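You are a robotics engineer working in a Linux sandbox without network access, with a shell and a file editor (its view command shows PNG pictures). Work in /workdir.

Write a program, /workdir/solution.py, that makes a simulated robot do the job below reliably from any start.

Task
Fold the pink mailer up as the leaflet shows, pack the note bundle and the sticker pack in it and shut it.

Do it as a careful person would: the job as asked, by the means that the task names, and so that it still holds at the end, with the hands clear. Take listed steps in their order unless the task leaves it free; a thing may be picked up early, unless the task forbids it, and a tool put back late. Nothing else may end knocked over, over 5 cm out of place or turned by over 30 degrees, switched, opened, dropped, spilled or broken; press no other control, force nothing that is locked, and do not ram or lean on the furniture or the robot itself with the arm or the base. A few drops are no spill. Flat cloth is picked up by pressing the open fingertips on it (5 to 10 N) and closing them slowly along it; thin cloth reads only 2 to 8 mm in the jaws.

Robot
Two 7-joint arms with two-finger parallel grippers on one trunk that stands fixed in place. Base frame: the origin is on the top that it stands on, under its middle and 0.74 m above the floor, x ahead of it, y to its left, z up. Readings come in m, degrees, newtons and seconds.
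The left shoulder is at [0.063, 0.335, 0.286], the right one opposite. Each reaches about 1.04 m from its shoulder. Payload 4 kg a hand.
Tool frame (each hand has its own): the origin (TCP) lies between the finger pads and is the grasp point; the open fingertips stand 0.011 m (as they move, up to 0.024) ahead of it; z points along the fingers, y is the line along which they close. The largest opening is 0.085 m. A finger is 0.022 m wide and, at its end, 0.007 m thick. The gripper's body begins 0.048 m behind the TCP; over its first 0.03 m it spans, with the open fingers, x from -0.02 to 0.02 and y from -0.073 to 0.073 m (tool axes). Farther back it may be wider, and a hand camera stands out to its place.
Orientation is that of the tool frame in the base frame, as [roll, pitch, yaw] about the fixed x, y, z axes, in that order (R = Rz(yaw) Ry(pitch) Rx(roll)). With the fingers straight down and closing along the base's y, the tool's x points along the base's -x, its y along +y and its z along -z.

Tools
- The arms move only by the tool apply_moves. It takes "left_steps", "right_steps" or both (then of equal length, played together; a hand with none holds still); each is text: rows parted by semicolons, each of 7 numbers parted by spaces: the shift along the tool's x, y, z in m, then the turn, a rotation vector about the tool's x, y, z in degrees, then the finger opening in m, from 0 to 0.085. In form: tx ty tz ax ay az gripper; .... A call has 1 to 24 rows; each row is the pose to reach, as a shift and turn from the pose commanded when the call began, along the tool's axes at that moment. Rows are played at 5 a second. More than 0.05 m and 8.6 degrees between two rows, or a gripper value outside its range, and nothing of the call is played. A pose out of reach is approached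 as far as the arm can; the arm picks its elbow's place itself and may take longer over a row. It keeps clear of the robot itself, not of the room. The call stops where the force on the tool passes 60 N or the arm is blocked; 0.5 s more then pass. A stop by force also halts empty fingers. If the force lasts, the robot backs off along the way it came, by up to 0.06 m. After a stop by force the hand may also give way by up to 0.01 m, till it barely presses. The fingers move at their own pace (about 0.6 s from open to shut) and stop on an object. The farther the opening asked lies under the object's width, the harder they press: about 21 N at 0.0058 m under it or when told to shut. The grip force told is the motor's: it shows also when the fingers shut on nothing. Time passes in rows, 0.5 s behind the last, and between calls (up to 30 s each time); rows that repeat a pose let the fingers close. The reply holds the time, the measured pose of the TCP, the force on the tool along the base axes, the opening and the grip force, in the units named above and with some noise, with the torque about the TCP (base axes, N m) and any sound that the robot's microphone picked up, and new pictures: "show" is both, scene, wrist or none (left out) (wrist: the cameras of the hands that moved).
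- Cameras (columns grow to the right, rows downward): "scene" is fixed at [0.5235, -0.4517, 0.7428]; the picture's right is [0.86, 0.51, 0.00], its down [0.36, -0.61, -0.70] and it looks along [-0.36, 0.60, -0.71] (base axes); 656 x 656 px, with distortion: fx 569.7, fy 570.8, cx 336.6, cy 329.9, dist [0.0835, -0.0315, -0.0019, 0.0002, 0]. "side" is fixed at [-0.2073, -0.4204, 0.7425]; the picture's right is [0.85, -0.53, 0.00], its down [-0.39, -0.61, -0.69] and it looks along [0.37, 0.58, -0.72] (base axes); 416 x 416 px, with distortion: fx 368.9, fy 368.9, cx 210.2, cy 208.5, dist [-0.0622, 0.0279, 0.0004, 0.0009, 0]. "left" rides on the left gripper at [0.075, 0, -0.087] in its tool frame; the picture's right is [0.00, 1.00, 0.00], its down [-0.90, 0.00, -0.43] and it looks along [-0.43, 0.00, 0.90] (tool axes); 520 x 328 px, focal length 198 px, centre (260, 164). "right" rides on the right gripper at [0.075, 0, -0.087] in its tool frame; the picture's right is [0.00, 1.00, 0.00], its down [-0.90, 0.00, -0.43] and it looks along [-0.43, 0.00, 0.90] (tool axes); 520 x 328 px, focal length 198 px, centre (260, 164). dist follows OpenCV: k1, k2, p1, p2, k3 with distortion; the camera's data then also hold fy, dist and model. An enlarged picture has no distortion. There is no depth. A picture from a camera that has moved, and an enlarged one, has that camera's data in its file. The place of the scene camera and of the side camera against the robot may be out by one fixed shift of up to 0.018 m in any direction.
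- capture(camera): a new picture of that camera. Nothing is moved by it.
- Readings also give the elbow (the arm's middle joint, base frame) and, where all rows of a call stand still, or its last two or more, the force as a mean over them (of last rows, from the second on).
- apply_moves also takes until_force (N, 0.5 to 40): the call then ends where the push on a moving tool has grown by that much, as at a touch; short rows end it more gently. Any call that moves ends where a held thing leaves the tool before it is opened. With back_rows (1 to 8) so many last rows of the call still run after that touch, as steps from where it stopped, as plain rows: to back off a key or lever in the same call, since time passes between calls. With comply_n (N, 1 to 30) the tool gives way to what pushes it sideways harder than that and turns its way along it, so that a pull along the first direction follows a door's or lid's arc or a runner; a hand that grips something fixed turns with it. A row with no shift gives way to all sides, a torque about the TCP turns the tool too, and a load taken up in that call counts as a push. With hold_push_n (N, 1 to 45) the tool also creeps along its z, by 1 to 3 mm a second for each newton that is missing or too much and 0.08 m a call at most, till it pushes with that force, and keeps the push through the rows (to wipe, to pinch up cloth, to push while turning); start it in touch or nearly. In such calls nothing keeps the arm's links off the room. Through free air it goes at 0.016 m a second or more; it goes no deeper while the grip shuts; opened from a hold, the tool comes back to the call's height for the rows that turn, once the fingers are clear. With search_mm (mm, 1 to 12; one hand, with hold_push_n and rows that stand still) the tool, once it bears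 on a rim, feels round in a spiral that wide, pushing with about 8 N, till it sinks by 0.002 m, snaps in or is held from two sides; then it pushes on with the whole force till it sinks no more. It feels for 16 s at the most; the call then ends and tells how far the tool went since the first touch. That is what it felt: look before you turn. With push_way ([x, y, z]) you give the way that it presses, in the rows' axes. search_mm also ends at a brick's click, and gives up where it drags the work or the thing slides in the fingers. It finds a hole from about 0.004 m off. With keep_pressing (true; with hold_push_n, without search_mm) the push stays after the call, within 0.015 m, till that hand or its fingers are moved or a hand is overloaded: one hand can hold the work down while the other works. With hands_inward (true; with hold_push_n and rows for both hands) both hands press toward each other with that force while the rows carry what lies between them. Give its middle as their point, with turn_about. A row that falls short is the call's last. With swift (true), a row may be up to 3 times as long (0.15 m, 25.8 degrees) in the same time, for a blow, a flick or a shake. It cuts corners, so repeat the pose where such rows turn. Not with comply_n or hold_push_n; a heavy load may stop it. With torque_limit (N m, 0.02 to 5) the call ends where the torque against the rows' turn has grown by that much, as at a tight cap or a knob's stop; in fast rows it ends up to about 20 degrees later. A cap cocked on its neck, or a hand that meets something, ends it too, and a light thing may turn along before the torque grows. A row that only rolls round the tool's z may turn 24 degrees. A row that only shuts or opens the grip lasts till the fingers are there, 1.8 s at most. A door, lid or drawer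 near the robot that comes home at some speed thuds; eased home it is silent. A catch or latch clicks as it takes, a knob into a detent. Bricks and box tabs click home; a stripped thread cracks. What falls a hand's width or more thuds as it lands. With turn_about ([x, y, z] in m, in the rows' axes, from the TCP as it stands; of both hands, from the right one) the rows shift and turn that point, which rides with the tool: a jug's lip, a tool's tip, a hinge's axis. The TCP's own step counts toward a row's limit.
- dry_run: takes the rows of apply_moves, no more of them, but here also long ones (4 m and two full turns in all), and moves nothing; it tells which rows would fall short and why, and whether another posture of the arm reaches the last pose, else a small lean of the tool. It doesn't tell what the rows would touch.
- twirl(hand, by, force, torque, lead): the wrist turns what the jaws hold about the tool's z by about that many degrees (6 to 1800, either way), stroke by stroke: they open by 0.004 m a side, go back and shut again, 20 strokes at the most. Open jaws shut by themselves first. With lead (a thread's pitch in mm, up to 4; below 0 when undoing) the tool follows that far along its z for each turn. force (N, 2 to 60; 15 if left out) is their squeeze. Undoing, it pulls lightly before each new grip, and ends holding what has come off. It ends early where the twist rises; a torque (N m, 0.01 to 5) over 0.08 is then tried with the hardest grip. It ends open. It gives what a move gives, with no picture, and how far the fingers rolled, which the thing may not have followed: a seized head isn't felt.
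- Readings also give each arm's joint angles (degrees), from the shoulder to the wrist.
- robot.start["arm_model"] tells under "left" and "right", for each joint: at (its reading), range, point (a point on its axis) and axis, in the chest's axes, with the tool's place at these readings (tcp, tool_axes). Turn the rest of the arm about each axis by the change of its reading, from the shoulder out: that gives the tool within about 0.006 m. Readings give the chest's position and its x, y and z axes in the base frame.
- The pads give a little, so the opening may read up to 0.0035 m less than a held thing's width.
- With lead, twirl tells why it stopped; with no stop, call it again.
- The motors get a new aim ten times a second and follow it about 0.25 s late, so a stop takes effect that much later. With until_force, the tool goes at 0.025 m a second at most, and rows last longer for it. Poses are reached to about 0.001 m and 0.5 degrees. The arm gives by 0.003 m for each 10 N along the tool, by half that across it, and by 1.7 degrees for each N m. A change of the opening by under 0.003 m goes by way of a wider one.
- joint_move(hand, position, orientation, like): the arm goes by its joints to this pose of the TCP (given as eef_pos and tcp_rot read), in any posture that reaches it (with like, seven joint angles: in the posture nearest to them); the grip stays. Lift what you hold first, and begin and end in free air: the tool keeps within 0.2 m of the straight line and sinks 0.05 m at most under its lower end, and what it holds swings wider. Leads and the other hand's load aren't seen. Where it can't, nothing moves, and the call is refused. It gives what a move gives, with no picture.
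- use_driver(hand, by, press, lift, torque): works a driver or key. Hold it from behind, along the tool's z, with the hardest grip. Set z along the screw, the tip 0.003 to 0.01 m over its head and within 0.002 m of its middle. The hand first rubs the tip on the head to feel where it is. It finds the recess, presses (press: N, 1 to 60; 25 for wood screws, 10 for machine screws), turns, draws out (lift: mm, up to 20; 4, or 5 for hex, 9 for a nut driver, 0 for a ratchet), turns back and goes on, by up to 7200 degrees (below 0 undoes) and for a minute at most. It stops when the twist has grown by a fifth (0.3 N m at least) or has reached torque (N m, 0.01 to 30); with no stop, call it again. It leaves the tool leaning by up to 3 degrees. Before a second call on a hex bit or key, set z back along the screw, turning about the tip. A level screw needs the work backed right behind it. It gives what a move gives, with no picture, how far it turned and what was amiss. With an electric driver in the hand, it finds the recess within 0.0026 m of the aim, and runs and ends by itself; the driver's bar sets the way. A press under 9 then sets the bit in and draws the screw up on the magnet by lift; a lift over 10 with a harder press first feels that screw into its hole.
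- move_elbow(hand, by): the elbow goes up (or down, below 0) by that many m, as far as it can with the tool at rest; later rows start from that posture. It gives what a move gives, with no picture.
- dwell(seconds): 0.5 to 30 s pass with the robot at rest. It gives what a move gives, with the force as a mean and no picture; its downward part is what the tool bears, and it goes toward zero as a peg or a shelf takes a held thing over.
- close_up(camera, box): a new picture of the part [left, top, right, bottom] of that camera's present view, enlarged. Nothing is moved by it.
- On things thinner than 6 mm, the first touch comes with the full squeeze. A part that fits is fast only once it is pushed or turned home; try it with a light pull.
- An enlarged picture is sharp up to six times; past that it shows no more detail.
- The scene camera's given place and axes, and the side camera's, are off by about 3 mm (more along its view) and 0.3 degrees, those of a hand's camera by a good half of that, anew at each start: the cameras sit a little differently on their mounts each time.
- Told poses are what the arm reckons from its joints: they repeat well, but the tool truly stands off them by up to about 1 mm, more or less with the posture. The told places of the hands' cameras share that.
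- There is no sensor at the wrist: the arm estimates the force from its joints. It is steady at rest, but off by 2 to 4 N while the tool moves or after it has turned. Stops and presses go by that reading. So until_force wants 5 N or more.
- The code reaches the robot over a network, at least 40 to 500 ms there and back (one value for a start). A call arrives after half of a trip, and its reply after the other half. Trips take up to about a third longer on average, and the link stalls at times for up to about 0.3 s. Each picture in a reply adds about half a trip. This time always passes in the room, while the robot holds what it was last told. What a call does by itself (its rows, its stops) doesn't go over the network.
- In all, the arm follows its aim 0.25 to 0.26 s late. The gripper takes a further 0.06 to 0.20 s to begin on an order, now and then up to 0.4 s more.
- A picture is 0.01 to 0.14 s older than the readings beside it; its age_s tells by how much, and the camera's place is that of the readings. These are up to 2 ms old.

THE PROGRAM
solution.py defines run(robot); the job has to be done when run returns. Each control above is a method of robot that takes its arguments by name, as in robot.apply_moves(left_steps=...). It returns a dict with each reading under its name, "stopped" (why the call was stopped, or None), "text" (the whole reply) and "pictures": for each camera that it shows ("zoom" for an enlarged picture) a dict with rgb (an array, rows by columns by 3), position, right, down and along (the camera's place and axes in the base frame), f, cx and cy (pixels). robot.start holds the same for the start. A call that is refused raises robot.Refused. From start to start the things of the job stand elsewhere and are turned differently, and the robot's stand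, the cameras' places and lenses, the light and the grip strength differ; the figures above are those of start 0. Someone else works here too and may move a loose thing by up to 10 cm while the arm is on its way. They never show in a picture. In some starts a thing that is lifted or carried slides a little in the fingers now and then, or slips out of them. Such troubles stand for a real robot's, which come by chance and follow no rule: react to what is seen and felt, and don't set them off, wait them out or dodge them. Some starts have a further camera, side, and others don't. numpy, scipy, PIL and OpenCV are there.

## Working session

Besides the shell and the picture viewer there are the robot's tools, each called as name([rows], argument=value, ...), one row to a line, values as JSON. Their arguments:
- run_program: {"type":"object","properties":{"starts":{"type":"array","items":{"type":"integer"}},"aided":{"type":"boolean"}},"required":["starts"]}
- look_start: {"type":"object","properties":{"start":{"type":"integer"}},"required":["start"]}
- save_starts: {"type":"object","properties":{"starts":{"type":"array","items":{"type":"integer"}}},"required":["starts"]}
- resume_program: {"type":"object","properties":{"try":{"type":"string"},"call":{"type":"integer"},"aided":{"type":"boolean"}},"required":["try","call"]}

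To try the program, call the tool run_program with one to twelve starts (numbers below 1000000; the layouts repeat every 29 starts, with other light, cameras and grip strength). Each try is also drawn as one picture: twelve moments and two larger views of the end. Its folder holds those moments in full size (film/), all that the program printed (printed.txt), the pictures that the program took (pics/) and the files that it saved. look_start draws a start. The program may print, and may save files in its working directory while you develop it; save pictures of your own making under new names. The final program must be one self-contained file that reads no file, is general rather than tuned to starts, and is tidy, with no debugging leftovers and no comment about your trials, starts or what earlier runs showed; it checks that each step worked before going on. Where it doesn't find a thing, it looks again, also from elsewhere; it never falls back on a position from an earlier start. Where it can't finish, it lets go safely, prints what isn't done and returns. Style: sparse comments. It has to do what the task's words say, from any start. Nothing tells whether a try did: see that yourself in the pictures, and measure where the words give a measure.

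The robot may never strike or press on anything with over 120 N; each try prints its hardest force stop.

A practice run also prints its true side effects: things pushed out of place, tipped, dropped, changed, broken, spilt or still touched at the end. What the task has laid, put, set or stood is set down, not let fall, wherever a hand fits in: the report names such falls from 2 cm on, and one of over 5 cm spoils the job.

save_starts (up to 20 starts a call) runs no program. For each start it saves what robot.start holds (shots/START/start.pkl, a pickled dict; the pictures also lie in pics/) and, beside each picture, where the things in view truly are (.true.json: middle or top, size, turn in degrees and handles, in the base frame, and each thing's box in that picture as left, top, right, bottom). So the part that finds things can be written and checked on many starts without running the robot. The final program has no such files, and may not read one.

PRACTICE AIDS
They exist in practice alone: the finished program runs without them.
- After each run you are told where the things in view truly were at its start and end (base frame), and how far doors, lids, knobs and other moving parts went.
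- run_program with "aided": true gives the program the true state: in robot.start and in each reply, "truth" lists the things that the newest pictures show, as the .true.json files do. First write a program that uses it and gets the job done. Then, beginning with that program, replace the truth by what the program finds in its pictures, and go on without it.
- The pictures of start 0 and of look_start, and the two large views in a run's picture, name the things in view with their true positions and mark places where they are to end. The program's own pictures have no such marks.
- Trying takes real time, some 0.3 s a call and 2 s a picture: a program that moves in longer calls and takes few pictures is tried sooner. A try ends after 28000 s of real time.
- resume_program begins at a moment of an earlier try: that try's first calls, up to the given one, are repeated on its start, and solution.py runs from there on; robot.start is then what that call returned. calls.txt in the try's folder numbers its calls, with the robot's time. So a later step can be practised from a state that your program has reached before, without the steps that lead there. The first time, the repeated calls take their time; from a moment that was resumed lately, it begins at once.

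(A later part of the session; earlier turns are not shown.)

run_program(starts=[210,211,212,213,214,215,216,217,218,219,220,221])

```text
start 210: the program ran to its end; ended at 615 s after 275 calls; force stops 0; side effects: none; picture: runs/087_start210/film.png
truly, at the start (base frame, m): pink mailer middle [0.195, 0.089, 0.001], turned 108.0 degrees; note bundle middle [0.201, -0.236, 0.009], turned -35.0 degrees; pink mailer inside top [0.191, 0.088, 0.002], turned 108.0 degrees; sticker pack middle [0.168, 0.388, 0.009], turned -16.0 degrees; pink mailer left front ear middle [0.307, 0.012, 0.001], turned to -0.0 degrees (shut 90.0, open 0.0); pink mailer front wall middle [0.275, 0.115, 0.001], turned to 0.0 degrees (shut 90.0, open 0.0); pink mailer left outer wall middle [0.23, -0.02, 0.001], turned to -0.0 degrees (shut 90.0, open 0.0); pink mailer left wall top middle [0.24, -0.049, 0.001], turned to 0.0 degrees (shut 90.0, open 0.0); pink mailer left inner wall middle [0.249, -0.078, 0.001], turned to 0.0 degrees (shut 90.0, open 0.0); pink mailer left back ear middle [0.149, -0.039, 0.001], turned to 0.0 degrees (shut 90.0, open 0.0); pink mailer right front ear middle [0.24, 0.218, 0.001], turned to -0.0 degrees (shut 90.0, open 0.0); pink mailer back wall middle [0.114, 0.063, 0.001], turned to -0.0 degrees (shut 90.0, open 0.0); pink mailer right outer wall middle [0.159, 0.198, 0.001], turned to -0.0 degrees (shut 90.0, open 0.0); pink mailer right wall top middle [0.149, 0.227, 0.001], turned to 0.0 degrees (shut 90.0, open 0.0); pink mailer left lid wing middle [0.064, -0.057, 0.001], turned to 0.0 degrees (shut 90.0, open 0.0); pink mailer right back ear middle [0.082, 0.166, 0.001], turned to 0.0 degrees (shut 90.0, open 0.0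)
truly, at the end (base frame, m): pink mailer middle [0.205, -0.004, 0.001], turned 90.0 degrees; note bundle middle [0.201, 0.03, 0.011], turned 0.0 degrees; pink mailer inside top [0.201, -0.004, 0.002], turned 90.0 degrees; sticker pack middle [0.195, -0.037, 0.011], turned 2.0 degrees; pink mailer left wall top middle [0.205, -0.088, 0.058], turned to 88.6 degrees (shut 90.0, open 0.0); pink mailer right wall top middle [0.204, 0.08, 0.058], turned to 91.2 degrees (shut 90.0, open 0.0); pink mailer left front ear middle [0.238, -0.087, 0.029], turned to 89.5 degrees (shut 90.0, open 0.0); pink mailer right front ear middle [0.237, 0.08, 0.029], turned to 89.5 degrees (shut 90.0, open 0.0); pink mailer left lid wing middle [0.206, -0.082, 0.036], turned to 88.5 degrees (shut 90.0, open 0.0); pink mailer right lid wing middle [0.206, 0.074, 0.036], turned to 87.7 degrees (shut 90.0, open 0.0); pink mailer left outer wall middle [0.205, -0.09, 0.03], turned to 89.5 degrees (shut 90.0, open 0.0); pink mailer left inner wall middle [0.205, -0.085, 0.03], turned to 91.0 degrees (shut 90.0, open 0.0); pink mailer right outer wall middle [0.204, 0.082, 0.03], turned to 89.6 degrees (shut 90.0, open 0.0); pink mailer right inner wall middle [0.204, 0.077, 0.03], turned to 89.2 degrees (shut 90.0, open 0.0); pink mailer left back ear middle [0.174, -0.088, 0.027], turned to 89.5 degrees (shut 90.0, open 0.0); pink mailer right back ear middle [0.173, 0.08, 0.027], turned to 89.5 degrees (shut 90.0, open 0.0)
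truly, parts that move: pink mailer left front ear turns from 90 (shut) to 0 (open) degrees: -0 at the start, -23.5 to 156.7 on the way, 89.5 at the end; pink mailer front wall turns from 90 (shut) to 0 (open) degrees: 0 at the start, 0 to 147.4 on the way, 87.3 at the end; pink mailer left outer wall turns from 90 (shut) to 0 (open) degrees: -0 at the start, -0 to 90.6 on the way, 89.5 at the end; pink mailer left wall top turns from 90 (shut) to 0 (open) degrees: 0 at the start, 0 to 89.1 on the way, 88.6 at the end; pink mailer left inner wall turns from 90 (shut) to 0 (open) degrees: 0 at the start, 0 to 135.1 on the way, 91 at the end; pink mailer left back ear turns from 90 (shut) to 0 (open) degrees: 0 at the start, -22.3 to 154.7 on the way, 89.5 at the end; pink mailer right front ear turns from 90 (shut) to 0 (open) degrees: -0 at the start, -23.5 to 155.6 on the way, 89.5 at the end; pink mailer back wall turns from 90 (shut) to 0 (open) degrees: -0 at the start, -0.1 to 147 on the way, 91 at the end
The mailer is folded, packed and shut.

start 211: the program ran to its end; ended at 815 s after 336 calls; force stops 0; side effects: none; picture: runs/087_start211/film.png
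truly, at the start (base frame, m): pink mailer middle [0.133, -0.003, 0.001], turned -99.0 degrees; note bundle middle [0.285, 0.257, 0.009], turned -114.0 degrees; pink mailer inside top [0.137, -0.003, 0.002], turned -99.0 degrees; sticker pack middle [0.201, -0.227, 0.009], turned 29.0 degrees; leaflet middle [0.507, 0.084, 0.133], turned -84.0 degrees; pink mailer tuck flap middle [0.378, -0.041, 0.001], turned to -0.0 degrees (shut 90.0, open 0.0); pink mailer right lid wing middle [0.285, -0.127, 0.001], turned to 0.0 degrees (shut 90.0, open 0.0); pink mailer lid middle [0.299, -0.029, 0.001], turned to -0.0 degrees (shut 90.0, open 0.0); pink mailer left lid wing middle [0.316, 0.069, 0.001], turned to 0.0 degrees (shut 90.0, open 0.0); pink mailer right back ear middle [0.198, -0.122, 0.001], turned to 0.0 degrees (shut 90.0, open 0.0); pink mailer left back ear middle [0.231, 0.091, 0.001], turned to 0.0 degrees (shut 90.0, open 0.0); pink mailer back wall middle [0.216, -0.016, 0.001], turned to -0.0 degrees (shut 90.0, open 0.0); pink mailer left inner wall middle [0.16, 0.171, 0.001], turned to 0.0 degrees (shut 90.0, open 0.0); pink mailer left wall top middle [0.155, 0.141, 0.001], turned to 0.0 degrees (shut 90.0, open 0.0); flag middle [0.278, 0.552, 0.03], turned -160.0 degrees; pink mailer left outer wall middle [0.151, 0.11, 0.001], turned to -0.0 degrees (shut 90.0, open 0.0)
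truly, at the end (base frame, m): pink mailer middle [0.208, -0.001, 0.001], turned 90.0 degrees; note bundle middle [0.21, -0.039, 0.011], turned 3.0 degrees; pink mailer inside top [0.204, -0.001, 0.002], turned 90.0 degrees; sticker pack middle [0.202, 0.03, 0.011], turned 1.0 degrees; pink mailer left wall top middle [0.209, -0.085, 0.058], turned to 87.6 degrees (shut 90.0, open 0.0); pink mailer right wall top middle [0.208, 0.083, 0.058], turned to 94.2 degrees (shut 90.0, open 0.0); pink mailer left front ear middle [0.242, -0.085, 0.03], turned to 89.5 degrees (shut 90.0, open 0.0); pink mailer right front ear middle [0.241, 0.083, 0.03], turned to 89.5 degrees (shut 90.0, open 0.0); pink mailer left lid wing middle [0.21, -0.079, 0.036], turned to 88.8 degrees (shut 90.0, open 0.0); pink mailer right lid wing middle [0.209, 0.077, 0.036], turned to 87.7 degrees (shut 90.0, open 0.0); pink mailer left outer wall middle [0.209, -0.087, 0.03], turned to 89.5 degrees (shut 90.0, open 0.0); pink mailer right outer wall middle [0.208, 0.085, 0.03], turned to 89.6 degrees (shut 90.0, open 0.0); pink mailer left inner wall middle [0.209, -0.082, 0.03], turned to 91.8 degrees (shut 90.0, open 0.0); pink mailer right inner wall middle [0.208, 0.08, 0.03], turned to 86.3 degrees (shut 90.0, open 0.0); pink mailer left back ear middle [0.178, -0.085, 0.027], turned to 89.5 degrees (shut 90.0, open 0.0); pink mailer right back ear middle [0.177, 0.082, 0.027], turned to 89.5 degrees (shut 90.0, open 0.0)
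truly, parts that move: pink mailer tuck flap turns from 90 (shut) to 0 (open) degrees: -0 at the start, -0 to 111.5 on the way, 90 at the end; pink mailer right lid wing turns from 90 (shut) to 0 (open) degrees: 0 at the start, -0.3 to 91.8 on the way, 87.7 at the end; pink mailer lid turns from 90 (shut) to 0 (open) degrees: -0 at the start, -57.8 to 89.4 on the way, 89.4 at the end; pink mailer left lid wing turns from 90 (shut) to 0 (open) degrees: 0 at the start, -1.2 to 92.5 on the way, 88.8 at the end; pink mailer right back ear turns from 90 (shut) to 0 (open) degrees: 0 at the start, -19.6 to 155.8 on the way, 89.5 at the end; pink mailer left back ear turns from 90 (shut) to 0 (open) degrees: 0 at the start, -19.6 to 153.6 on the way, 89.5 at the end; pink mailer back wall turns from 90 (shut) to 0 (open) degrees: -0 at the start, -0 to 146.1 on the way, 91.2 at the end; pink mailer left inner wall turns from 90 (shut) to 0 (open) degrees: 0 at the start, 0 to 134.1 on the way, 91.8 at the end
While trying to move the note bundle out of the way: it is not in the fingers.
While trying to pack the note bundle: a move was stopped: stopped in row 10 (left hand): the held thing left the tool; the commanded pose is now the measured one.
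The mailer is folded, packed and shut.

start 212: the program ran to its end; ended at 662 s after 271 calls; force stops 0; side effects: none; picture: runs/087_start212/film.png
truly, at the start (base frame, m): pink mailer middle [0.158, 0.135, 0.001], turned 51.0 degrees; note bundle middle [0.036, -0.139, 0.009], turned -117.0 degrees; pink mailer inside top [0.154, 0.138, 0.002], turned 51.0 degrees; sticker pack middle [0.167, 0.364, 0.009], turned -114.0 degrees; pink mailer right front ear middle [0.29, 0.168, 0.001], turned to -0.0 degrees (shut 90.0, open 0.0); pink mailer front wall middle [0.223, 0.083, 0.001], turned to 0.0 degrees (shut 90.0, open 0.0); pink mailer left front ear middle [0.155, -0.001, 0.001], turned to -0.0 degrees (shut 90.0, open 0.0); pink mailer right outer wall middle [0.229, 0.225, 0.001], turned to -0.0 degrees (shut 90.0, open 0.0); pink mailer right wall top middle [0.248, 0.249, 0.001], turned to 0.0 degrees (shut 90.0, open 0.0); pink mailer right inner wall middle [0.267, 0.272, 0.001], turned to 0.0 degrees (shut 90.0, open 0.0); pink mailer left outer wall middle [0.086, 0.046, 0.001], turned to -0.0 degrees (shut 90.0, open 0.0); pink mailer right back ear middle [0.16, 0.271, 0.001], turned to 0.0 degrees (shut 90.0, open 0.0); pink mailer left wall top middle [0.067, 0.022, 0.001], turned to 0.0 degrees (shut 90.0, open 0.0); pink mailer back wall middle [0.091, 0.188, 0.001], turned to -0.0 degrees (shut 90.0, open 0.0); pink mailer left inner wall middle [0.048, -0.002, 0.001], turned to 0.0 degrees (shut 90.0, open 0.0); pink mailer left back ear middle [0.025, 0.102, 0.001], turned to 0.0 degrees (shut 90.0, open 0.0)
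truly, at the end (base frame, m): pink mailer middle [0.208, 0.003, 0.001], turned 91.0 degrees; note bundle middle [0.204, 0.042, 0.011], turned 1.0 degrees; pink mailer inside top [0.204, 0.003, 0.002], turned 91.0 degrees; sticker pack middle [0.196, -0.029, 0.011], turned -178.0 degrees; pink mailer right wall top middle [0.207, 0.087, 0.058], turned to 92.0 degrees (shut 90.0, open 0.0); pink mailer left wall top middle [0.209, -0.081, 0.058], turned to 91.6 degrees (shut 90.0, open 0.0); pink mailer right front ear middle [0.24, 0.087, 0.029], turned to 89.5 degrees (shut 90.0, open 0.0); pink mailer left front ear middle [0.242, -0.08, 0.029], turned to 89.5 degrees (shut 90.0, open 0.0); pink mailer right lid wing middle [0.208, 0.081, 0.035], turned to 87.7 degrees (shut 90.0, open 0.0); pink mailer left lid wing middle [0.21, -0.075, 0.035], turned to 88.3 degrees (shut 90.0, open 0.0); pink mailer right outer wall middle [0.207, 0.089, 0.03], turned to 89.6 degrees (shut 90.0, open 0.0); pink mailer left outer wall middle [0.209, -0.083, 0.03], turned to 89.5 degrees (shut 90.0, open 0.0); pink mailer right inner wall middle [0.207, 0.084, 0.03], turned to 88.5 degrees (shut 90.0, open 0.0); pink mailer left inner wall middle [0.209, -0.078, 0.03], turned to 88.3 degrees (shut 90.0, open 0.0); pink mailer left back ear middle [0.178, -0.081, 0.027], turned to 89.5 degrees (shut 90.0, open 0.0); pink mailer right back ear middle [0.176, 0.086, 0.027], turned to 89.5 degrees (shut 90.0, open 0.0)
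truly, parts that move: pink mailer right front ear turns from 90 (shut) to 0 (open) degrees: -0 at the start, -17.7 to 154 on the way, 89.5 at the end; pink mailer front wall turns from 90 (shut) to 0 (open) degrees: 0 at the start, 0 to 145.5 on the way, 86.7 at the end; pink mailer left front ear turns from 90 (shut) to 0 (open) degrees: -0 at the start, -17.7 to 156 on the way, 89.5 at the end; pink mailer right outer wall turns from 90 (shut) to 0 (open) degrees: -0 at the start, -0.2 to 90.5 on the way, 89.6 at the end; pink mailer right wall top turns from 90 (shut) to 0 (open) degrees: 0 at the start, 0 to 92.1 on the way, 92 at the end; pink mailer right inner wall turns from 90 (shut) to 0 (open) degrees: 0 at the start, 0 to 130.1 on the way, 88.5 at the end; pink mailer left outer wall turns from 90 (shut) to 0 (open) degrees: -0 at the start, -0.2 to 90.5 on the way, 89.5 at the end; pink mailer right back ear turns from 90 (shut) to 0 (open) degrees: 0 at the start, -23.9 to 154.1 on the way, 89.5 at the end
The mailer is folded, packed and shut.

start 213: the program ran to its end; ended at 589 s after 268 calls; force stops 0; side effects: none; picture: runs/087_start213/film.png
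truly, at the start (base frame, m): pink mailer middle [0.265, -0.001, 0.001], turned 84.0 degrees; note bundle middle [0.295, -0.275, 0.009], turned -23.0 degrees; pink mailer inside top [0.261, 0.0, 0.002], turned 84.0 degrees; sticker pack middle [0.179, 0.212, 0.009], turned 109.0 degrees; pink mailer right front ear middle [0.359, 0.098, 0.001], turned to -0.0 degrees (shut 90.0, open 0.0); pink mailer right inner wall middle [0.284, 0.174, 0.001], turned to 0.0 degrees (shut 90.0, open 0.0); pink mailer right wall top middle [0.281, 0.144, 0.001], turned to 0.0 degrees (shut 90.0, open 0.0); pink mailer right outer wall middle [0.277, 0.113, 0.001], turned to -0.0 degrees (shut 90.0, open 0.0); pink mailer front wall middle [0.348, -0.01, 0.001], turned to 0.0 degrees (shut 90.0, open 0.0); pink mailer left front ear middle [0.335, -0.117, 0.001], turned to -0.0 degrees (shut 90.0, open 0.0); pink mailer right back ear middle [0.194, 0.116, 0.001], turned to 0.0 degrees (shut 90.0, open 0.0); pink mailer left inner wall middle [0.245, -0.175, 0.001], turned to 0.0 degrees (shut 90.0, open 0.0); pink mailer left wall top middle [0.249, -0.145, 0.001], turned to 0.0 degrees (shut 90.0, open 0.0); slotted wall middle [0.272, -0.495, 0.044], turned 90.0 degrees; pink mailer left outer wall middle [0.252, -0.114, 0.001], turned to -0.0 degrees (shut 90.0, open 0.0); plywood wall middle [0.234, -0.495, 0.044], turned 90.0 degrees
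truly, at the end (base frame, m): pink mailer middle [0.208, 0.001, 0.001], turned 91.0 degrees; note bundle middle [0.211, 0.038, 0.011], turned 2.0 degrees; pink mailer inside top [0.204, 0.001, 0.002], turned 91.0 degrees; sticker pack middle [0.202, -0.032, 0.011], turned -178.0 degrees; pink mailer left wall top middle [0.209, -0.083, 0.058], turned to 89.2 degrees (shut 90.0, open 0.0); pink mailer right wall top middle [0.207, 0.085, 0.058], turned to 89.2 degrees (shut 90.0, open 0.0); pink mailer left front ear middle [0.242, -0.082, 0.03], turned to 89.5 degrees (shut 90.0, open 0.0); pink mailer right front ear middle [0.24, 0.085, 0.03], turned to 89.5 degrees (shut 90.0, open 0.0); pink mailer left lid wing middle [0.21, -0.077, 0.036], turned to 88.6 degrees (shut 90.0, open 0.0); pink mailer right lid wing middle [0.208, 0.08, 0.036], turned to 87.7 degrees (shut 90.0, open 0.0); pink mailer left outer wall middle [0.209, -0.085, 0.03], turned to 89.5 degrees (shut 90.0, open 0.0); pink mailer right outer wall middle [0.207, 0.087, 0.03], turned to 89.6 degrees (shut 90.0, open 0.0); pink mailer left inner wall middle [0.209, -0.08, 0.03], turned to 90.3 degrees (shut 90.0, open 0.0); pink mailer right inner wall middle [0.207, 0.083, 0.03], turned to 91.3 degrees (shut 90.0, open 0.0); pink mailer left back ear middle [0.178, -0.083, 0.027], turned to 89.5 degrees (shut 90.0, open 0.0); pink mailer right back ear middle [0.176, 0.084, 0.027], turned to 89.5 degrees (shut 90.0, open 0.0)
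truly, parts that move: pink mailer right front ear turns from 90 (shut) to 0 (open) degrees: -0 at the start, -22.3 to 155.3 on the way, 89.5 at the end; pink mailer right inner wall turns from 90 (shut) to 0 (open) degrees: 0 at the start, 0 to 129.5 on the way, 91.3 at the end; pink mailer right wall top turns from 90 (shut) to 0 (open) degrees: 0 at the start, 0 to 89.2 on the way, 89.2 at the end; pink mailer right outer wall turns from 90 (shut) to 0 (open) degrees: -0 at the start, -0.2 to 90.5 on the way, 89.6 at the end; pink mailer front wall turns from 90 (shut) to 0 (open) degrees: 0 at the start, 0 to 147 on the way, 85.7 at the end; pink mailer left front ear turns from 90 (shut) to 0 (open) degrees: -0 at the start, -22.3 to 156.5 on the way, 89.5 at the end; pink mailer right back ear turns from 90 (shut) to 0 (open) degrees: 0 at the start, -22.1 to 154.2 on the way, 89.5 at the end; pink mailer left inner wall turns from 90 (shut) to 0 (open) degrees: 0 at the start, 0 to 134.6 on the way, 90.3 at the end
The mailer is folded, packed and shut.

start 214: the program ran to its end; ended at 616 s after 294 calls; force stops 0; side effects: none; picture: runs/087_start214/film.png
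truly, at the start (base frame, m): pink mailer middle [0.132, -0.033, 0.001], turned -88.0 degrees; note bundle middle [0.121, 0.209, 0.01], turned 95.0 degrees; pink mailer inside top [0.136, -0.033, 0.002], turned -88.0 degrees; sticker pack middle [0.21, -0.363, 0.009], turned -60.0 degrees; leaflet middle [0.506, -0.063, 0.133], turned -85.0 degrees; pink mailer tuck flap middle [0.38, -0.023, 0.001], turned to -0.0 degrees (shut 90.0, open 0.0); pink mailer right lid wing middle [0.305, -0.125, 0.001], turned to 0.0 degrees (shut 90.0, open 0.0); pink mailer right back ear middle [0.219, -0.138, 0.001], turned to 0.0 degrees (shut 90.0, open 0.0); pink mailer lid middle [0.299, -0.026, 0.001], turned to -0.0 degrees (shut 90.0, open 0.0); pink mailer left lid wing middle [0.297, 0.072, 0.001], turned to 0.0 degrees (shut 90.0, open 0.0); pink mailer right inner wall middle [0.139, -0.209, 0.001], turned to 0.0 degrees (shut 90.0, open 0.0); pink mailer right wall top middle [0.138, -0.178, 0.001], turned to 0.0 degrees (shut 90.0, open 0.0)
truly, at the end (base frame, m): pink mailer middle [0.211, -0.002, 0.001], turned 90.0 degrees; note bundle middle [0.202, 0.036, 0.011], turned -179.0 degrees; pink mailer inside top [0.207, -0.002, 0.002], turned 90.0 degrees; sticker pack middle [0.202, -0.035, 0.011], turned 2.0 degrees; pink mailer left wall top middle [0.212, -0.086, 0.058], turned to 91.4 degrees (shut 90.0, open 0.0); pink mailer right wall top middle [0.211, 0.082, 0.058], turned to 92.3 degrees (shut 90.0, open 0.0); pink mailer left front ear middle [0.245, -0.086, 0.03], turned to 89.5 degrees (shut 90.0, open 0.0); pink mailer right front ear middle [0.245, 0.082, 0.03], turned to 89.5 degrees (shut 90.0, open 0.0); pink mailer left lid wing middle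 [0.213, -0.08, 0.036], turned to 88.4 degrees (shut 90.0, open 0.0); pink mailer right lid wing middle [0.213, 0.076, 0.036], turned to 87.7 degrees (shut 90.0, open 0.0); pink mailer left outer wall middle [0.212, -0.088, 0.03], turned to 89.5 degrees (shut 90.0, open 0.0); pink mailer left inner wall middle [0.211, -0.083, 0.03], turned to 88.3 degrees (shut 90.0, open 0.0); pink mailer right outer wall middle [0.211, 0.084, 0.03], turned to 89.6 degrees (shut 90.0, open 0.0); pink mailer right inner wall middle [0.211, 0.079, 0.03], turned to 88.1 degrees (shut 90.0, open 0.0); pink mailer left back ear middle [0.181, -0.086, 0.027], turned to 89.5 degrees (shut 90.0, open 0.0); pink mailer right back ear middle [0.18, 0.082, 0.027], turned to 89.5 degrees (shut 90.0, open 0.0)
truly, parts that move: pink mailer tuck flap turns from 90 (shut) to 0 (open) degrees: -0 at the start, -0 to 109.7 on the way, 89.5 at the end; pink mailer right lid wing turns from 90 (shut) to 0 (open) degrees: 0 at the start, -1.5 to 92.4 on the way, 87.7 at the end; pink mailer right back ear turns from 90 (shut) to 0 (open) degrees: 0 at the start, -17.6 to 152.6 on the way, 89.5 at the end; pink mailer lid turns from 90 (shut) to 0 (open) degrees: -0 at the start, -58.1 to 89.9 on the way, 89.9 at the end; pink mailer left lid wing turns from 90 (shut) to 0 (open) degrees: 0 at the start, -1.2 to 91.2 on the way, 88.4 at the end; pink mailer right inner wall turns from 90 (shut) to 0 (open) degrees: 0 at the start, 0 to 128.7 on the way, 88.1 at the end; pink mailer right wall top turns from 90 (shut) to 0 (open) degrees: 0 at the start, 0 to 92.5 on the way, 92.3 at the end; pink mailer left back ear turns from 90 (shut) to 0 (open) degrees: 0 at the start, -17.6 to 153.8 on the way,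 89.5 at the end
The mailer is folded, packed and shut.

start 215: the program ran to its end; ended at 608 s after 275 calls; force stops 0; side effects: none; picture: runs/087_start215/film.png
truly, at the start (base frame, m): pink mailer middle [0.189, -0.017, 0.001], turned 66.0 degrees; note bundle middle [0.193, -0.307, 0.009], turned -119.0 degrees; pink mailer inside top [0.185, -0.015, 0.002], turned 66.0 degrees; sticker pack middle [0.177, 0.257, 0.009], turned 144.0 degrees; pink mailer right front ear middle [0.308, 0.049, 0.001], turned to -0.0 degrees (shut 90.0, open 0.0); pink mailer right inner wall middle [0.259, 0.144, 0.001], turned to 0.0 degrees (shut 90.0, open 0.0); pink mailer right wall top middle [0.247, 0.116, 0.001], turned to 0.0 degrees (shut 90.0, open 0.0); pink mailer right outer wall middle [0.235, 0.088, 0.001], turned to -0.0 degrees (shut 90.0, open 0.0); pink mailer front wall middle [0.266, -0.05, 0.001], turned to 0.0 degrees (shut 90.0, open 0.0); pink mailer left front ear middle [0.222, -0.149, 0.001], turned to -0.0 degrees (shut 90.0, open 0.0); pink mailer right back ear middle [0.156, 0.115, 0.001], turned to 0.0 degrees (shut 90.0, open 0.0); pink mailer back wall middle [0.112, 0.017, 0.001], turned to -0.0 degrees (shut 90.0, open 0.0); pink mailer left outer wall middle [0.143, -0.122, 0.001], turned to -0.0 degrees (shut 90.0, open 0.0); pink mailer left wall top middle [0.131, -0.15, 0.001], turned to 0.0 degrees (shut 90.0, open 0.0); pink mailer left inner wall middle [0.119, -0.178, 0.001], turned to 0.0 degrees (shut 90.0, open 0.0); pink mailer right lid wing middle [0.073, 0.142, 0.001], turned to 0.0 degrees (shut 90.0, open 0.0)
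truly, at the end (base frame, m): pink mailer middle [0.206, 0.003, 0.001], turned 91.0 degrees; note bundle middle [0.207, -0.033, 0.011], turned -177.0 degrees; pink mailer inside top [0.202, 0.003, 0.002], turned 91.0 degrees; sticker pack middle [0.198, 0.036, 0.011], turned -178.0 degrees; pink mailer right wall top middle [0.205, 0.087, 0.058], turned to 94.4 degrees (shut 90.0, open 0.0); pink mailer left wall top middle [0.207, -0.081, 0.058], turned to 88.6 degrees (shut 90.0, open 0.0); pink mailer right front ear middle [0.238, 0.087, 0.029], turned to 89.5 degrees (shut 90.0, open 0.0); pink mailer left front ear middle [0.24, -0.08, 0.029], turned to 89.5 degrees (shut 90.0, open 0.0); pink mailer right lid wing middle [0.206, 0.081, 0.036], turned to 87.7 degrees (shut 90.0, open 0.0); pink mailer left lid wing middle [0.209, -0.075, 0.036], turned to 88.5 degrees (shut 90.0, open 0.0); pink mailer right outer wall middle [0.205, 0.089, 0.03], turned to 89.6 degrees (shut 90.0, open 0.0); pink mailer left outer wall middle [0.207, -0.083, 0.03], turned to 89.5 degrees (shut 90.0, open 0.0); pink mailer right inner wall middle [0.205, 0.085, 0.03], turned to 86.1 degrees (shut 90.0, open 0.0); pink mailer left inner wall middle [0.207, -0.078, 0.03], turned to 91.1 degrees (shut 90.0, open 0.0); pink mailer left back ear middle [0.176, -0.081, 0.027], turned to 89.5 degrees (shut 90.0, open 0.0); pink mailer right back ear middle [0.174, 0.086, 0.027], turned to 89.5 degrees (shut 90.0, open 0.0)
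truly, parts that move: pink mailer right front ear turns from 90 (shut) to 0 (open) degrees: -0 at the start, -27.6 to 153.2 on the way, 89.5 at the end; pink mailer right inner wall turns from 90 (shut) to 0 (open) degrees: 0 at the start, 0 to 128.6 on the way, 86.1 at the end; pink mailer right wall top turns from 90 (shut) to 0 (open) degrees: 0 at the start, 0 to 94.5 on the way, 94.4 at the end; pink mailer right outer wall turns from 90 (shut) to 0 (open) degrees: -0 at the start, -0.2 to 90.5 on the way, 89.6 at the end; pink mailer front wall turns from 90 (shut) to 0 (open) degrees: 0 at the start, 0 to 148.8 on the way, 86.7 at the end; pink mailer left front ear turns from 90 (shut) to 0 (open) degrees: -0 at the start, -27.6 to 154.6 on the way, 89.5 at the end; pink mailer right back ear turns from 90 (shut) to 0 (open) degrees: 0 at the start, -16.6 to 155.1 on the way, 89.5 at the end; pink mailer back wall turns from 90 (shut) to 0 (open) degrees: -0 at the start, -0 to 145.3 on the way, 91.2 at the end
While trying to move the sticker pack out of the way: it has moved.
The mailer is folded, packed and shut.

start 216: the program ran to its end; ended at 655 s after 285 calls; force stops 0; side effects: none; picture: runs/087_start216/film.png
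truly, at the start (base frame, m): pink mailer middle [0.131, -0.135, 0.001], turned -101.0 degrees; note bundle middle [0.171, 0.278, 0.009], turned -125.0 degrees; pink mailer inside top [0.134, -0.136, 0.002], turned -101.0 degrees; sticker pack middle [0.217, -0.363, 0.009], turned 57.0 degrees; leaflet middle [0.515, -0.098, 0.133], turned -90.0 degrees; pink mailer tuck flap middle [0.374, -0.183, 0.001], turned to -0.0 degrees (shut 90.0, open 0.0); pink mailer left lid wing middle [0.316, -0.071, 0.001], turned to 0.0 degrees (shut 90.0, open 0.0); pink mailer right lid wing middle [0.278, -0.265, 0.001], turned to 0.0 degrees (shut 90.0, open 0.0); pink mailer lid middle [0.295, -0.168, 0.001], turned to -0.0 degrees (shut 90.0, open 0.0); pink mailer right back ear middle [0.191, -0.257, 0.001], turned to 0.0 degrees (shut 90.0, open 0.0); pink mailer left back ear middle [0.233, -0.045, 0.001], turned to 0.0 degrees (shut 90.0, open 0.0)
truly, at the end (base frame, m): pink mailer middle [0.209, -0.001, 0.001], turned 90.0 degrees; note bundle middle [0.207, -0.037, 0.011], turned -180.0 degrees; pink mailer inside top [0.205, -0.001, 0.002], turned 90.0 degrees; sticker pack middle [0.2, 0.031, 0.011], turned -1.0 degrees; pink mailer left wall top middle [0.209, -0.085, 0.058], turned to 88.3 degrees (shut 90.0, open 0.0); pink mailer right wall top middle [0.209, 0.082, 0.058], turned to 91.0 degrees (shut 90.0, open 0.0); pink mailer left front ear middle [0.243, -0.085, 0.03], turned to 89.5 degrees (shut 90.0, open 0.0); pink mailer right front ear middle [0.243, 0.082, 0.03], turned to 89.5 degrees (shut 90.0, open 0.0); pink mailer left lid wing middle [0.209, -0.079, 0.036], turned to 88.7 degrees (shut 90.0, open 0.0); pink mailer right lid wing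 middle [0.21, 0.077, 0.036], turned to 87.7 degrees (shut 90.0, open 0.0); pink mailer left outer wall middle [0.209, -0.087, 0.03], turned to 89.5 degrees (shut 90.0, open 0.0); pink mailer right outer wall middle [0.209, 0.085, 0.03], turned to 89.5 degrees (shut 90.0, open 0.0); pink mailer left inner wall middle [0.209, -0.082, 0.03], turned to 91.2 degrees (shut 90.0, open 0.0); pink mailer right inner wall middle [0.209, 0.08, 0.03], turned to 89.5 degrees (shut 90.0, open 0.0); pink mailer left back ear middle [0.178, -0.085, 0.028], turned to 89.5 degrees (shut 90.0, open 0.0); pink mailer right back ear middle [0.178, 0.082, 0.028], turned to 89.5 degrees (shut 90.0, open 0.0)
truly, parts that move: pink mailer tuck flap turns from 90 (shut) to 0 (open) degrees: -0 at the start, -0 to 110.7 on the way, 88.4 at the end; pink mailer left lid wing turns from 90 (shut) to 0 (open) degrees: 0 at the start, -0.3 to 91.8 on the way, 88.7 at the end; pink mailer right lid wing turns from 90 (shut) to 0 (open) degrees: 0 at the start, -0.2 to 91.9 on the way, 87.7 at the end; pink mailer lid turns from 90 (shut) to 0 (open) degrees: -0 at the start, -60.1 to 90.8 on the way, 90.8 at the end; pink mailer right back ear turns from 90 (shut) to 0 (open) degrees: 0 at the start, -23.3 to 155.2 on the way, 89.5 at the end; pink mailer left back ear turns from 90 (shut) to 0 (open) degrees: 0 at the start, -23.3 to 153.4 on the way, 89.5 at the end; pink mailer back wall turns from 90 (shut) to 0 (open) degrees: -0 at the start, -0 to 147.4 on the way, 89.7 at the end; pink mailer right outer wall turns from 90 (shut) to 0 (open) degrees: -0 at the start, -0.2 to 90.5 on the way, 89.5 at the end
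The mailer is folded, packed and shut.

start 217: the program ran to its end; ended at 708 s after 303 calls; force stops 0; side effects: none; picture: runs/087_start217/film.png
truly, at the start (base frame, m): pink mailer middle [0.192, 0.043, 0.001], turned 91.0 degrees; note bundle middle [0.097, -0.192, 0.009], turned -105.0 degrees; pink mailer inside top [0.188, 0.043, 0.002], turned 91.0 degrees; sticker pack middle [0.293, 0.305, 0.009], turned 49.0 degrees; pink mailer left front ear middle [0.276, -0.063, 0.001], turned to -0.0 degrees (shut 90.0, open 0.0); pink mailer front wall middle [0.276, 0.045, 0.001], turned to 0.0 degrees (shut 90.0, open 0.0); pink mailer left outer wall middle [0.194, -0.071, 0.001], turned to -0.0 degrees (shut 90.0, open 0.0); pink mailer left wall top middle [0.194, -0.102, 0.001], turned to 0.0 degrees (shut 90.0, open 0.0); pink mailer right front ear middle [0.272, 0.153, 0.001], turned to -0.0 degrees (shut 90.0, open 0.0); pink mailer left inner wall middle [0.195, -0.132, 0.001], turned to 0.0 degrees (shut 90.0, open 0.0); pink mailer right outer wall middle [0.189, 0.158, 0.001], turned to -0.0 degrees (shut 90.0, open 0.0); pink mailer left back ear middle [0.111, -0.066, 0.001], turned to 0.0 degrees (shut 90.0, open 0.0); pink mailer back wall middle [0.107, 0.042, 0.001], turned to -0.0 degrees (shut 90.0, open 0.0); pink mailer right wall top middle [0.189, 0.189, 0.001], turned to 0.0 degrees (shut 90.0, open 0.0); pink mailer right inner wall middle [0.188, 0.219, 0.001], turned to 0.0 degrees (shut 90.0, open 0.0)
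truly, at the end (base frame, m): pink mailer middle [0.202, 0.006, 0.001], turned 89.0 degrees; note bundle middle [0.197, -0.027, 0.011], turned 179.0 degrees; sticker pack middle [0.193, 0.04, 0.011], turned 178.0 degrees; pink mailer right wall top middle [0.203, 0.09, 0.058], turned to 90.8 degrees (shut 90.0, open 0.0); pink mailer left wall top middle [0.201, -0.078, 0.058], turned to 89.6 degrees (shut 90.0, open 0.0); pink mailer right lid wing middle [0.205, 0.084, 0.036], turned to 87.7 degrees (shut 90.0, open 0.0); pink mailer left front ear middle [0.234, -0.078, 0.029], turned to 89.5 degrees (shut 90.0, open 0.0); pink mailer right outer wall middle [0.203, 0.092, 0.03], turned to 89.6 degrees (shut 90.0, open 0.0); pink mailer right inner wall middle [0.203, 0.087, 0.03], turned to 89.7 degrees (shut 90.0, open 0.0); pink mailer left lid wing middle [0.203, -0.072, 0.036], turned to 88.5 degrees (shut 90.0, open 0.0); pink mailer left outer wall middle [0.201, -0.08, 0.03], turned to 89.5 degrees (shut 90.0, open 0.0); pink mailer left inner wall middle [0.201, -0.075, 0.03], turned to 90.1 degrees (shut 90.0, open 0.0); pink mailer lid middle [0.203, 0.006, 0.058], turned to 89.1 degrees (shut 90.0, open 0.0); pink mailer left back ear middle [0.17, -0.077, 0.027], turned to 89.5 degrees (shut 90.0, open 0.0); pink mailer tuck flap middle [0.257, 0.005, 0.032], turned to 90.4 degrees (shut 90.0, open 0.0); pink mailer front wall middle [0.26, 0.005, 0.029], turned to 87.2 degrees (shut 90.0, open 0.0)
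truly, parts that move: pink mailer left front ear turns from 90 (shut) to 0 (open) degrees: -0 at the start, -25 to 154.9 on the way, 89.5 at the end; pink mailer front wall turns from 90 (shut) to 0 (open) degrees: 0 at the start, 0 to 148 on the way, 87.2 at the end; pink mailer left outer wall turns from 90 (shut) to 0 (open) degrees: -0 at the start, -0 to 90.6 on the way, 89.5 at the end; pink mailer left wall top turns from 90 (shut) to 0 (open) degrees: 0 at the start, 0 to 90.1 on the way, 89.6 at the end; pink mailer right front ear turns from 90 (shut) to 0 (open) degrees: -0 at the start, -25 to 153.1 on the way, 89.5 at the end; pink mailer left inner wall turns from 90 (shut) to 0 (open) degrees: 0 at the start, 0 to 134.9 on the way, 90.1 at the end; pink mailer right outer wall turns from 90 (shut) to 0 (open) degrees: -0 at the start, -0.2 to 90.5 on the way, 89.6 at the end; pink mailer left back ear turns from 90 (shut) to 0 (open) degrees: 0 at the start, -23.3 to 154.7 on the way, 89.5 at the end
The mailer is folded, packed and shut.

start 218: the program ran to its end; ended at 547 s after 267 calls; force stops 0; side effects: none; picture: runs/087_start218/film.png
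truly, at the start (base frame, m): pink mailer middle [0.167, 0.068, 0.001], turned 69.0 degrees; note bundle middle [0.256, -0.279, 0.009], turned -100.0 degrees; pink mailer inside top [0.163, 0.069, 0.002], turned 69.0 degrees; sticker pack middle [0.22, 0.334, 0.009], turned 118.0 degrees; pink mailer front wall middle [0.246, 0.037, 0.001], turned to 0.0 degrees (shut 90.0, open 0.0); pink mailer left front ear middle [0.205, -0.063, 0.001], turned to -0.0 degrees (shut 90.0, open 0.0); pink mailer right front ear middle [0.284, 0.138, 0.001], turned to -0.0 degrees (shut 90.0, open 0.0); pink mailer left outer wall middle [0.126, -0.039, 0.001], turned to -0.0 degrees (shut 90.0, open 0.0); pink mailer left wall top middle [0.114, -0.068, 0.001], turned to 0.0 degrees (shut 90.0, open 0.0); pink mailer right outer wall middle [0.209, 0.174, 0.001], turned to -0.0 degrees (shut 90.0, open 0.0); pink mailer left inner wall middle [0.103, -0.096, 0.001], turned to 0.0 degrees (shut 90.0, open 0.0); pink mailer right wall top middle [0.22, 0.203, 0.001], turned to 0.0 degrees (shut 90.0, open 0.0); pink mailer right inner wall middle [0.231, 0.231, 0.001], turned to 0.0 degrees (shut 90.0, open 0.0)
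truly, at the end (base frame, m): pink mailer middle [0.205, 0.001, 0.001], turned 90.0 degrees; note bundle middle [0.2, 0.04, 0.011], turned 0.0 degrees; pink mailer inside top [0.201, 0.001, 0.002], turned 90.0 degrees; pink mailer right wall top middle [0.205, 0.085, 0.058], turned to 95.5 degrees (shut 90.0, open 0.0); pink mailer left wall top middle [0.205, -0.082, 0.058], turned to 88.0 degrees (shut 90.0, open 0.0); pink mailer right front ear middle [0.238, 0.085, 0.029], turned to 89.5 degrees (shut 90.0, open 0.0); pink mailer left front ear middle [0.238, -0.082, 0.029], turned to 89.5 degrees (shut 90.0, open 0.0); pink mailer right lid wing middle [0.207, 0.079, 0.036], turned to 88.1 degrees (shut 90.0, open 0.0); pink mailer left lid wing middle [0.206, -0.077, 0.036], turned to 88.7 degrees (shut 90.0, open 0.0); pink mailer right outer wall middle [0.205, 0.087, 0.03], turned to 89.6 degrees (shut 90.0, open 0.0); pink mailer left outer wall middle [0.205, -0.085, 0.03], turned to 89.5 degrees (shut 90.0, open 0.0); pink mailer right inner wall middle [0.205, 0.083, 0.03], turned to 84.6 degrees (shut 90.0, open 0.0); pink mailer left inner wall middle [0.205, -0.08, 0.03], turned to 91.5 degrees (shut 90.0, open 0.0); pink mailer right back ear middle [0.174, 0.085, 0.027], turned to 89.5 degrees (shut 90.0, open 0.0); pink mailer left back ear middle [0.174, -0.082, 0.027], turned to 89.5 degrees (shut 90.0, open 0.0); pink mailer lid middle [0.205, 0.001, 0.057], turned to 89.8 degrees (shut 90.0, open 0.0)
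truly, parts that move: pink mailer front wall turns from 90 (shut) to 0 (open) degrees: 0 at the start, 0 to 147.7 on the way, 86.7 at the end; pink mailer left front ear turns from 90 (shut) to 0 (open) degrees: -0 at the start, -24.2 to 155.2 on the way, 89.5 at the end; pink mailer right front ear turns from 90 (shut) to 0 (open) degrees: -0 at the start, -24.2 to 152.6 on the way, 89.5 at the end; pink mailer left outer wall turns from 90 (shut) to 0 (open) degrees: -0 at the start, -0.2 to 90.6 on the way, 89.5 at the end; pink mailer left wall top turns from 90 (shut) to 0 (open) degrees: 0 at the start, 0 to 89.4 on the way, 88 at the end; pink mailer right outer wall turns from 90 (shut) to 0 (open) degrees: -0 at the start, -0.2 to 90.5 on the way, 89.6 at the end; pink mailer left inner wall turns from 90 (shut) to 0 (open) degrees: 0 at the start, 0 to 134.8 on the way, 91.5 at the end; pink mailer right wall top turns from 90 (shut) to 0 (open) degrees: 0 at the start, 0 to 96.3 on the way, 95.5 at the end
The mailer is folded, packed and shut.

start 219: the program ran to its end; ended at 611 s after 292 calls; force stops 0; side effects: none; picture: runs/087_start219/film.png
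truly, at the start (base frame, m): pink mailer middle [0.128, -0.114, 0.001], turned -101.0 degrees; note bundle middle [0.21, 0.207, 0.009], turned 96.0 degrees; pink mailer inside top [0.132, -0.115, 0.002], turned -101.0 degrees; sticker pack middle [0.234, -0.424, 0.009], turned -81.0 degrees; leaflet middle [0.504, -0.172, 0.133], turned -92.0 degrees; pink mailer tuck flap middle [0.371, -0.163, 0.001], turned to -0.0 degrees (shut 90.0, open 0.0); pink mailer left lid wing middle [0.314, -0.051, 0.001], turned to 0.0 degrees (shut 90.0, open 0.0); pink mailer right lid wing middle [0.275, -0.244, 0.001], turned to 0.0 degrees (shut 90.0, open 0.0); pink mailer lid middle [0.293, -0.147, 0.001], turned to -0.0 degrees (shut 90.0, open 0.0); pink mailer right back ear middle [0.188, -0.236, 0.001], turned to 0.0 degrees (shut 90.0, open 0.0); pink mailer left back ear middle [0.23, -0.025, 0.001], turned to 0.0 degrees (shut 90.0, open 0.0)
truly, at the end (base frame, m): pink mailer middle [0.207, -0.007, 0.001], turned 90.0 degrees; note bundle middle [0.205, 0.026, 0.011], turned 179.0 degrees; pink mailer inside top [0.203, -0.007, 0.002], turned 90.0 degrees; sticker pack middle [0.197, -0.042, 0.011], turned 2.0 degrees; pink mailer left wall top middle [0.206, -0.091, 0.058], turned to 92.5 degrees (shut 90.0, open 0.0); pink mailer right wall top middle [0.207, 0.076, 0.058], turned to 91.8 degrees (shut 90.0, open 0.0); pink mailer left front ear middle [0.24, -0.091, 0.03], turned to 89.5 degrees (shut 90.0, open 0.0); pink mailer left lid wing middle [0.208, -0.085, 0.036], turned to 88.4 degrees (shut 90.0, open 0.0); pink mailer right front ear middle [0.241, 0.076, 0.03], turned to 89.5 degrees (shut 90.0, open 0.0); pink mailer left outer wall middle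 [0.206, -0.093, 0.03], turned to 89.5 degrees (shut 90.0, open 0.0); pink mailer left inner wall middle [0.206, -0.088, 0.03], turned to 87.2 degrees (shut 90.0, open 0.0); pink mailer right lid wing middle [0.209, 0.071, 0.036], turned to 87.7 degrees (shut 90.0, open 0.0); pink mailer right outer wall middle [0.207, 0.079, 0.03], turned to 89.6 degrees (shut 90.0, open 0.0); pink mailer right inner wall middle [0.207, 0.074, 0.03], turned to 88.7 degrees (shut 90.0, open 0.0); pink mailer left back ear middle [0.176, -0.091, 0.027], turned to 89.5 degrees (shut 90.0, open 0.0); pink mailer lid middle [0.207, -0.007, 0.057], turned to 89.8 degrees (shut 90.0, open 0.0)
truly, parts that move: pink mailer tuck flap turns from 90 (shut) to 0 (open) degrees: -0 at the start, -0 to 110.4 on the way, 89.6 at the end; pink mailer left lid wing turns from 90 (shut) to 0 (open) degrees: 0 at the start, 0 to 93.2 on the way, 88.4 at the end; pink mailer right lid wing turns from 90 (shut) to 0 (open) degrees: 0 at the start, -0.1 to 91.1 on the way, 87.7 at the end; pink mailer lid turns from 90 (shut) to 0 (open) degrees: -0 at the start, -63.3 to 89.8 on the way, 89.8 at the end; pink mailer right back ear turns from 90 (shut) to 0 (open) degrees: 0 at the start, -27.7 to 155.2 on the way, 89.5 at the end; pink mailer left back ear turns from 90 (shut) to 0 (open) degrees: 0 at the start, -27.7 to 153.9 on the way, 89.5 at the end; pink mailer back wall turns from 90 (shut) to 0 (open) degrees: -0 at the start, -0 to 149.4 on the way, 91.3 at the end; pink mailer left inner wall turns from 90 (shut) to 0 (open) degrees: 0 at the start, 0 to 133.3 on the way, 87.2 at the end
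The mailer is folded, packed and shut.

start 220: the program ran to its end; ended at 610 s after 288 calls; force stops 1, the hardest at 60 N; side effects: none; picture: runs/087_start220/film.png
truly, at the start (base frame, m): pink mailer middle [0.167, -0.08, 0.001], turned 61.0 degrees; note bundle middle [0.167, -0.296, 0.009], turned 45.0 degrees; pink mailer inside top [0.164, -0.078, 0.002], turned 61.0 degrees; sticker pack middle [0.191, 0.268, 0.009], turned -175.0 degrees; pink mailer right front ear middle [0.292, -0.025, 0.001], turned to -0.0 degrees (shut 90.0, open 0.0); pink mailer right inner wall middle [0.251, 0.074, 0.001], turned to 0.0 degrees (shut 90.0, open 0.0); pink mailer right wall top middle [0.237, 0.047, 0.001], turned to 0.0 degrees (shut 90.0, open 0.0); pink mailer right outer wall middle [0.222, 0.02, 0.001], turned to -0.0 degrees (shut 90.0, open 0.0); pink mailer front wall middle [0.241, -0.121, 0.001], turned to 0.0 degrees (shut 90.0, open 0.0); pink mailer right back ear middle [0.146, 0.054, 0.001], turned to 0.0 degrees (shut 90.0, open 0.0); slotted wall middle [0.222, -0.545, 0.044], turned 90.0 degrees; pink mailer left front ear middle [0.188, -0.215, 0.001], turned to -0.0 degrees (shut 90.0, open 0.0); plywood wall middle [0.184, -0.545, 0.044], turned 90.0 degrees; plywood wall middle [0.146, -0.545, 0.044], turned 90.0 degrees; pink mailer back wall middle [0.093, -0.04, 0.001], turned to -0.0 degrees (shut 90.0, open 0.0)
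truly, at the end (base frame, m): pink mailer middle [0.207, 0.004, 0.001], turned 89.0 degrees; note bundle middle [0.202, -0.03, 0.011], turned 1.0 degrees; pink mailer inside top [0.203, 0.004, 0.002], turned 89.0 degrees; sticker pack middle [0.197, 0.037, 0.011], turned 180.0 degrees; pink mailer right wall top middle [0.207, 0.088, 0.058], turned to 94.6 degrees (shut 90.0, open 0.0); pink mailer left wall top middle [0.206, -0.08, 0.058], turned to 91.6 degrees (shut 90.0, open 0.0); pink mailer right front ear middle [0.24, 0.087, 0.029], turned to 89.5 degrees (shut 90.0, open 0.0); pink mailer right lid wing middle [0.209, 0.082, 0.036], turned to 87.7 degrees (shut 90.0, open 0.0); pink mailer left front ear middle [0.238, -0.08, 0.029], turned to 89.5 degrees (shut 90.0, open 0.0); pink mailer right outer wall middle [0.208, 0.09, 0.03], turned to 89.6 degrees (shut 90.0, open 0.0); pink mailer left lid wing middle [0.208, -0.074, 0.036], turned to 88.5 degrees (shut 90.0, open 0.0); pink mailer right inner wall middle [0.207, 0.085, 0.03], turned to 85.8 degrees (shut 90.0, open 0.0); pink mailer left outer wall middle [0.206, -0.082, 0.03], turned to 89.5 degrees (shut 90.0, open 0.0); pink mailer left inner wall middle [0.206, -0.077, 0.03], turned to 88.1 degrees (shut 90.0, open 0.0); pink mailer lid middle [0.207, 0.004, 0.057], turned to 89.6 degrees (shut 90.0, open 0.0); pink mailer left back ear middle [0.175, -0.079, 0.027], turned to 89.5 degrees (shut 90.0, open 0.0)
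truly, parts that move: pink mailer right front ear turns from 90 (shut) to 0 (open) degrees: -0 at the start, -21.2 to 153.2 on the way, 89.5 at the end; pink mailer right inner wall turns from 90 (shut) to 0 (open) degrees: 0 at the start, 0 to 129 on the way, 85.8 at the end; pink mailer right wall top turns from 90 (shut) to 0 (open) degrees: 0 at the start, 0 to 94.9 on the way, 94.6 at the end; pink mailer right outer wall turns from 90 (shut) to 0 (open) degrees: -0 at the start, -0.2 to 90.5 on the way, 89.6 at the end; pink mailer front wall turns from 90 (shut) to 0 (open) degrees: 0 at the start, 0 to 146.7 on the way, 87.6 at the end; pink mailer right back ear turns from 90 (shut) to 0 (open) degrees: 0 at the start, -21.2 to 155.7 on the way, 89.5 at the end; pink mailer left front ear turns from 90 (shut) to 0 (open) degrees: -0 at the start, -21.2 to 156.9 on the way, 89.5 at the end; pink mailer back wall turns from 90 (shut) to 0 (open) degrees: -0 at the start, -0 to 146.6 on the way, 91.1 at the end
While trying to raise the front wall: a move was stopped: stopped in row 10 (left hand): the force on the tool passed its limit at 60 N (the readings are from after the stop); the commanded pose is now the measured one.
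The mailer is folded, packed and shut.

start 221: the program ran to its end; ended at 598 s after 284 calls; force stops 0; side effects: none; picture: runs/087_start221/film.png
truly, at the start (base frame, m): pink mailer middle [0.212, 0.079, 0.001], turned 67.0 degrees; note bundle middle [0.144, -0.218, 0.009], turned 69.0 degrees; pink mailer inside top [0.208, 0.081, 0.002], turned 67.0 degrees; sticker pack middle [0.24, 0.339, 0.009], turned -8.0 degrees; pink mailer front wall middle [0.289, 0.047, 0.001], turned to 0.0 degrees (shut 90.0, open 0.0); pink mailer left front ear middle [0.247, -0.052, 0.001], turned to -0.0 degrees (shut 90.0, open 0.0); pink mailer right front ear middle [0.33, 0.147, 0.001], turned to -0.0 degrees (shut 90.0, open 0.0); pink mailer left outer wall middle [0.168, -0.027, 0.001], turned to -0.0 degrees (shut 90.0, open 0.0); pink mailer left wall top middle [0.156, -0.055, 0.001], turned to 0.0 degrees (shut 90.0, open 0.0); pink mailer left inner wall middle [0.145, -0.083, 0.001], turned to 0.0 degrees (shut 90.0, open 0.0); pink mailer right outer wall middle [0.256, 0.185, 0.001], turned to -0.0 degrees (shut 90.0, open 0.0); pink mailer right wall top middle [0.267, 0.213, 0.001], turned to 0.0 degrees (shut 90.0, open 0.0); pink mailer back wall middle [0.134, 0.111, 0.001], turned to -0.0 degrees (shut 90.0, open 0.0); pink mailer left back ear middle [0.094, 0.011, 0.001], turned to 0.0 degrees (shut 90.0, open 0.0); pink mailer right inner wall middle [0.279, 0.241, 0.001], turned to 0.0 degrees (shut 90.0, open 0.0); pink mailer right back ear middle [0.176, 0.211, 0.001], turned to 0.0 degrees (shut 90.0, open 0.0)
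truly, at the end (base frame, m): pink mailer middle [0.205, 0.002, 0.001], turned 90.0 degrees; note bundle middle [0.204, -0.031, 0.011], turned 0.0 degrees; pink mailer inside top [0.201, 0.002, 0.002], turned 90.0 degrees; sticker pack middle [0.199, 0.037, 0.011], turned -3.0 degrees; pink mailer right wall top middle [0.206, 0.086, 0.058], turned to 95.0 degrees (shut 90.0, open 0.0); pink mailer left wall top middle [0.205, -0.082, 0.058], turned to 91.9 degrees (shut 90.0, open 0.0); pink mailer right front ear middle [0.239, 0.085, 0.029], turned to 89.5 degrees (shut 90.0, open 0.0); pink mailer left front ear middle [0.238, -0.082, 0.029], turned to 89.5 degrees (shut 90.0, open 0.0); pink mailer right lid wing middle [0.207, 0.08, 0.036], turned to 87.7 degrees (shut 90.0, open 0.0); pink mailer left lid wing middle [0.206, -0.076, 0.036], turned to 88.3 degrees (shut 90.0, open 0.0); pink mailer right outer wall middle [0.206, 0.088, 0.03], turned to 89.6 degrees (shut 90.0, open 0.0); pink mailer left outer wall middle [0.205, -0.084, 0.03], turned to 89.5 degrees (shut 90.0, open 0.0); pink mailer right inner wall middle [0.206, 0.084, 0.03], turned to 85.5 degrees (shut 90.0, open 0.0); pink mailer left inner wall middle [0.205, -0.079, 0.03], turned to 87.9 degrees (shut 90.0, open 0.0); pink mailer right back ear middle [0.175, 0.086, 0.027], turned to 89.5 degrees (shut 90.0, open 0.0); pink mailer left back ear middle [0.174, -0.081, 0.027], turned to 89.5 degrees (shut 90.0, open 0.0)
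truly, parts that move: pink mailer front wall turns from 90 (shut) to 0 (open) degrees: 0 at the start, 0 to 146.8 on the way, 86.7 at the end; pink mailer left front ear turns from 90 (shut) to 0 (open) degrees: -0 at the start, -21.5 to 156.8 on the way, 89.5 at the end; pink mailer right front ear turns from 90 (shut) to 0 (open) degrees: -0 at the start, -21.5 to 154.8 on the way, 89.5 at the end; pink mailer left outer wall turns from 90 (shut) to 0 (open) degrees: -0 at the start, -0 to 90.6 on the way, 89.5 at the end; pink mailer left wall top turns from 90 (shut) to 0 (open) degrees: 0 at the start, 0 to 93.7 on the way, 91.9 at the end; pink mailer left inner wall turns from 90 (shut) to 0 (open) degrees: 0 at the start, 0 to 135.7 on the way, 87.9 at the end; pink mailer right outer wall turns from 90 (shut) to 0 (open) degrees: -0 at the start, -0.2 to 90.5 on the way, 89.6 at the end; pink mailer right wall top turns from 90 (shut) to 0 (open) degrees: 0 at the start, 0 to 95.4 on the way, 95 at the end
The mailer is folded, packed and shut.
```

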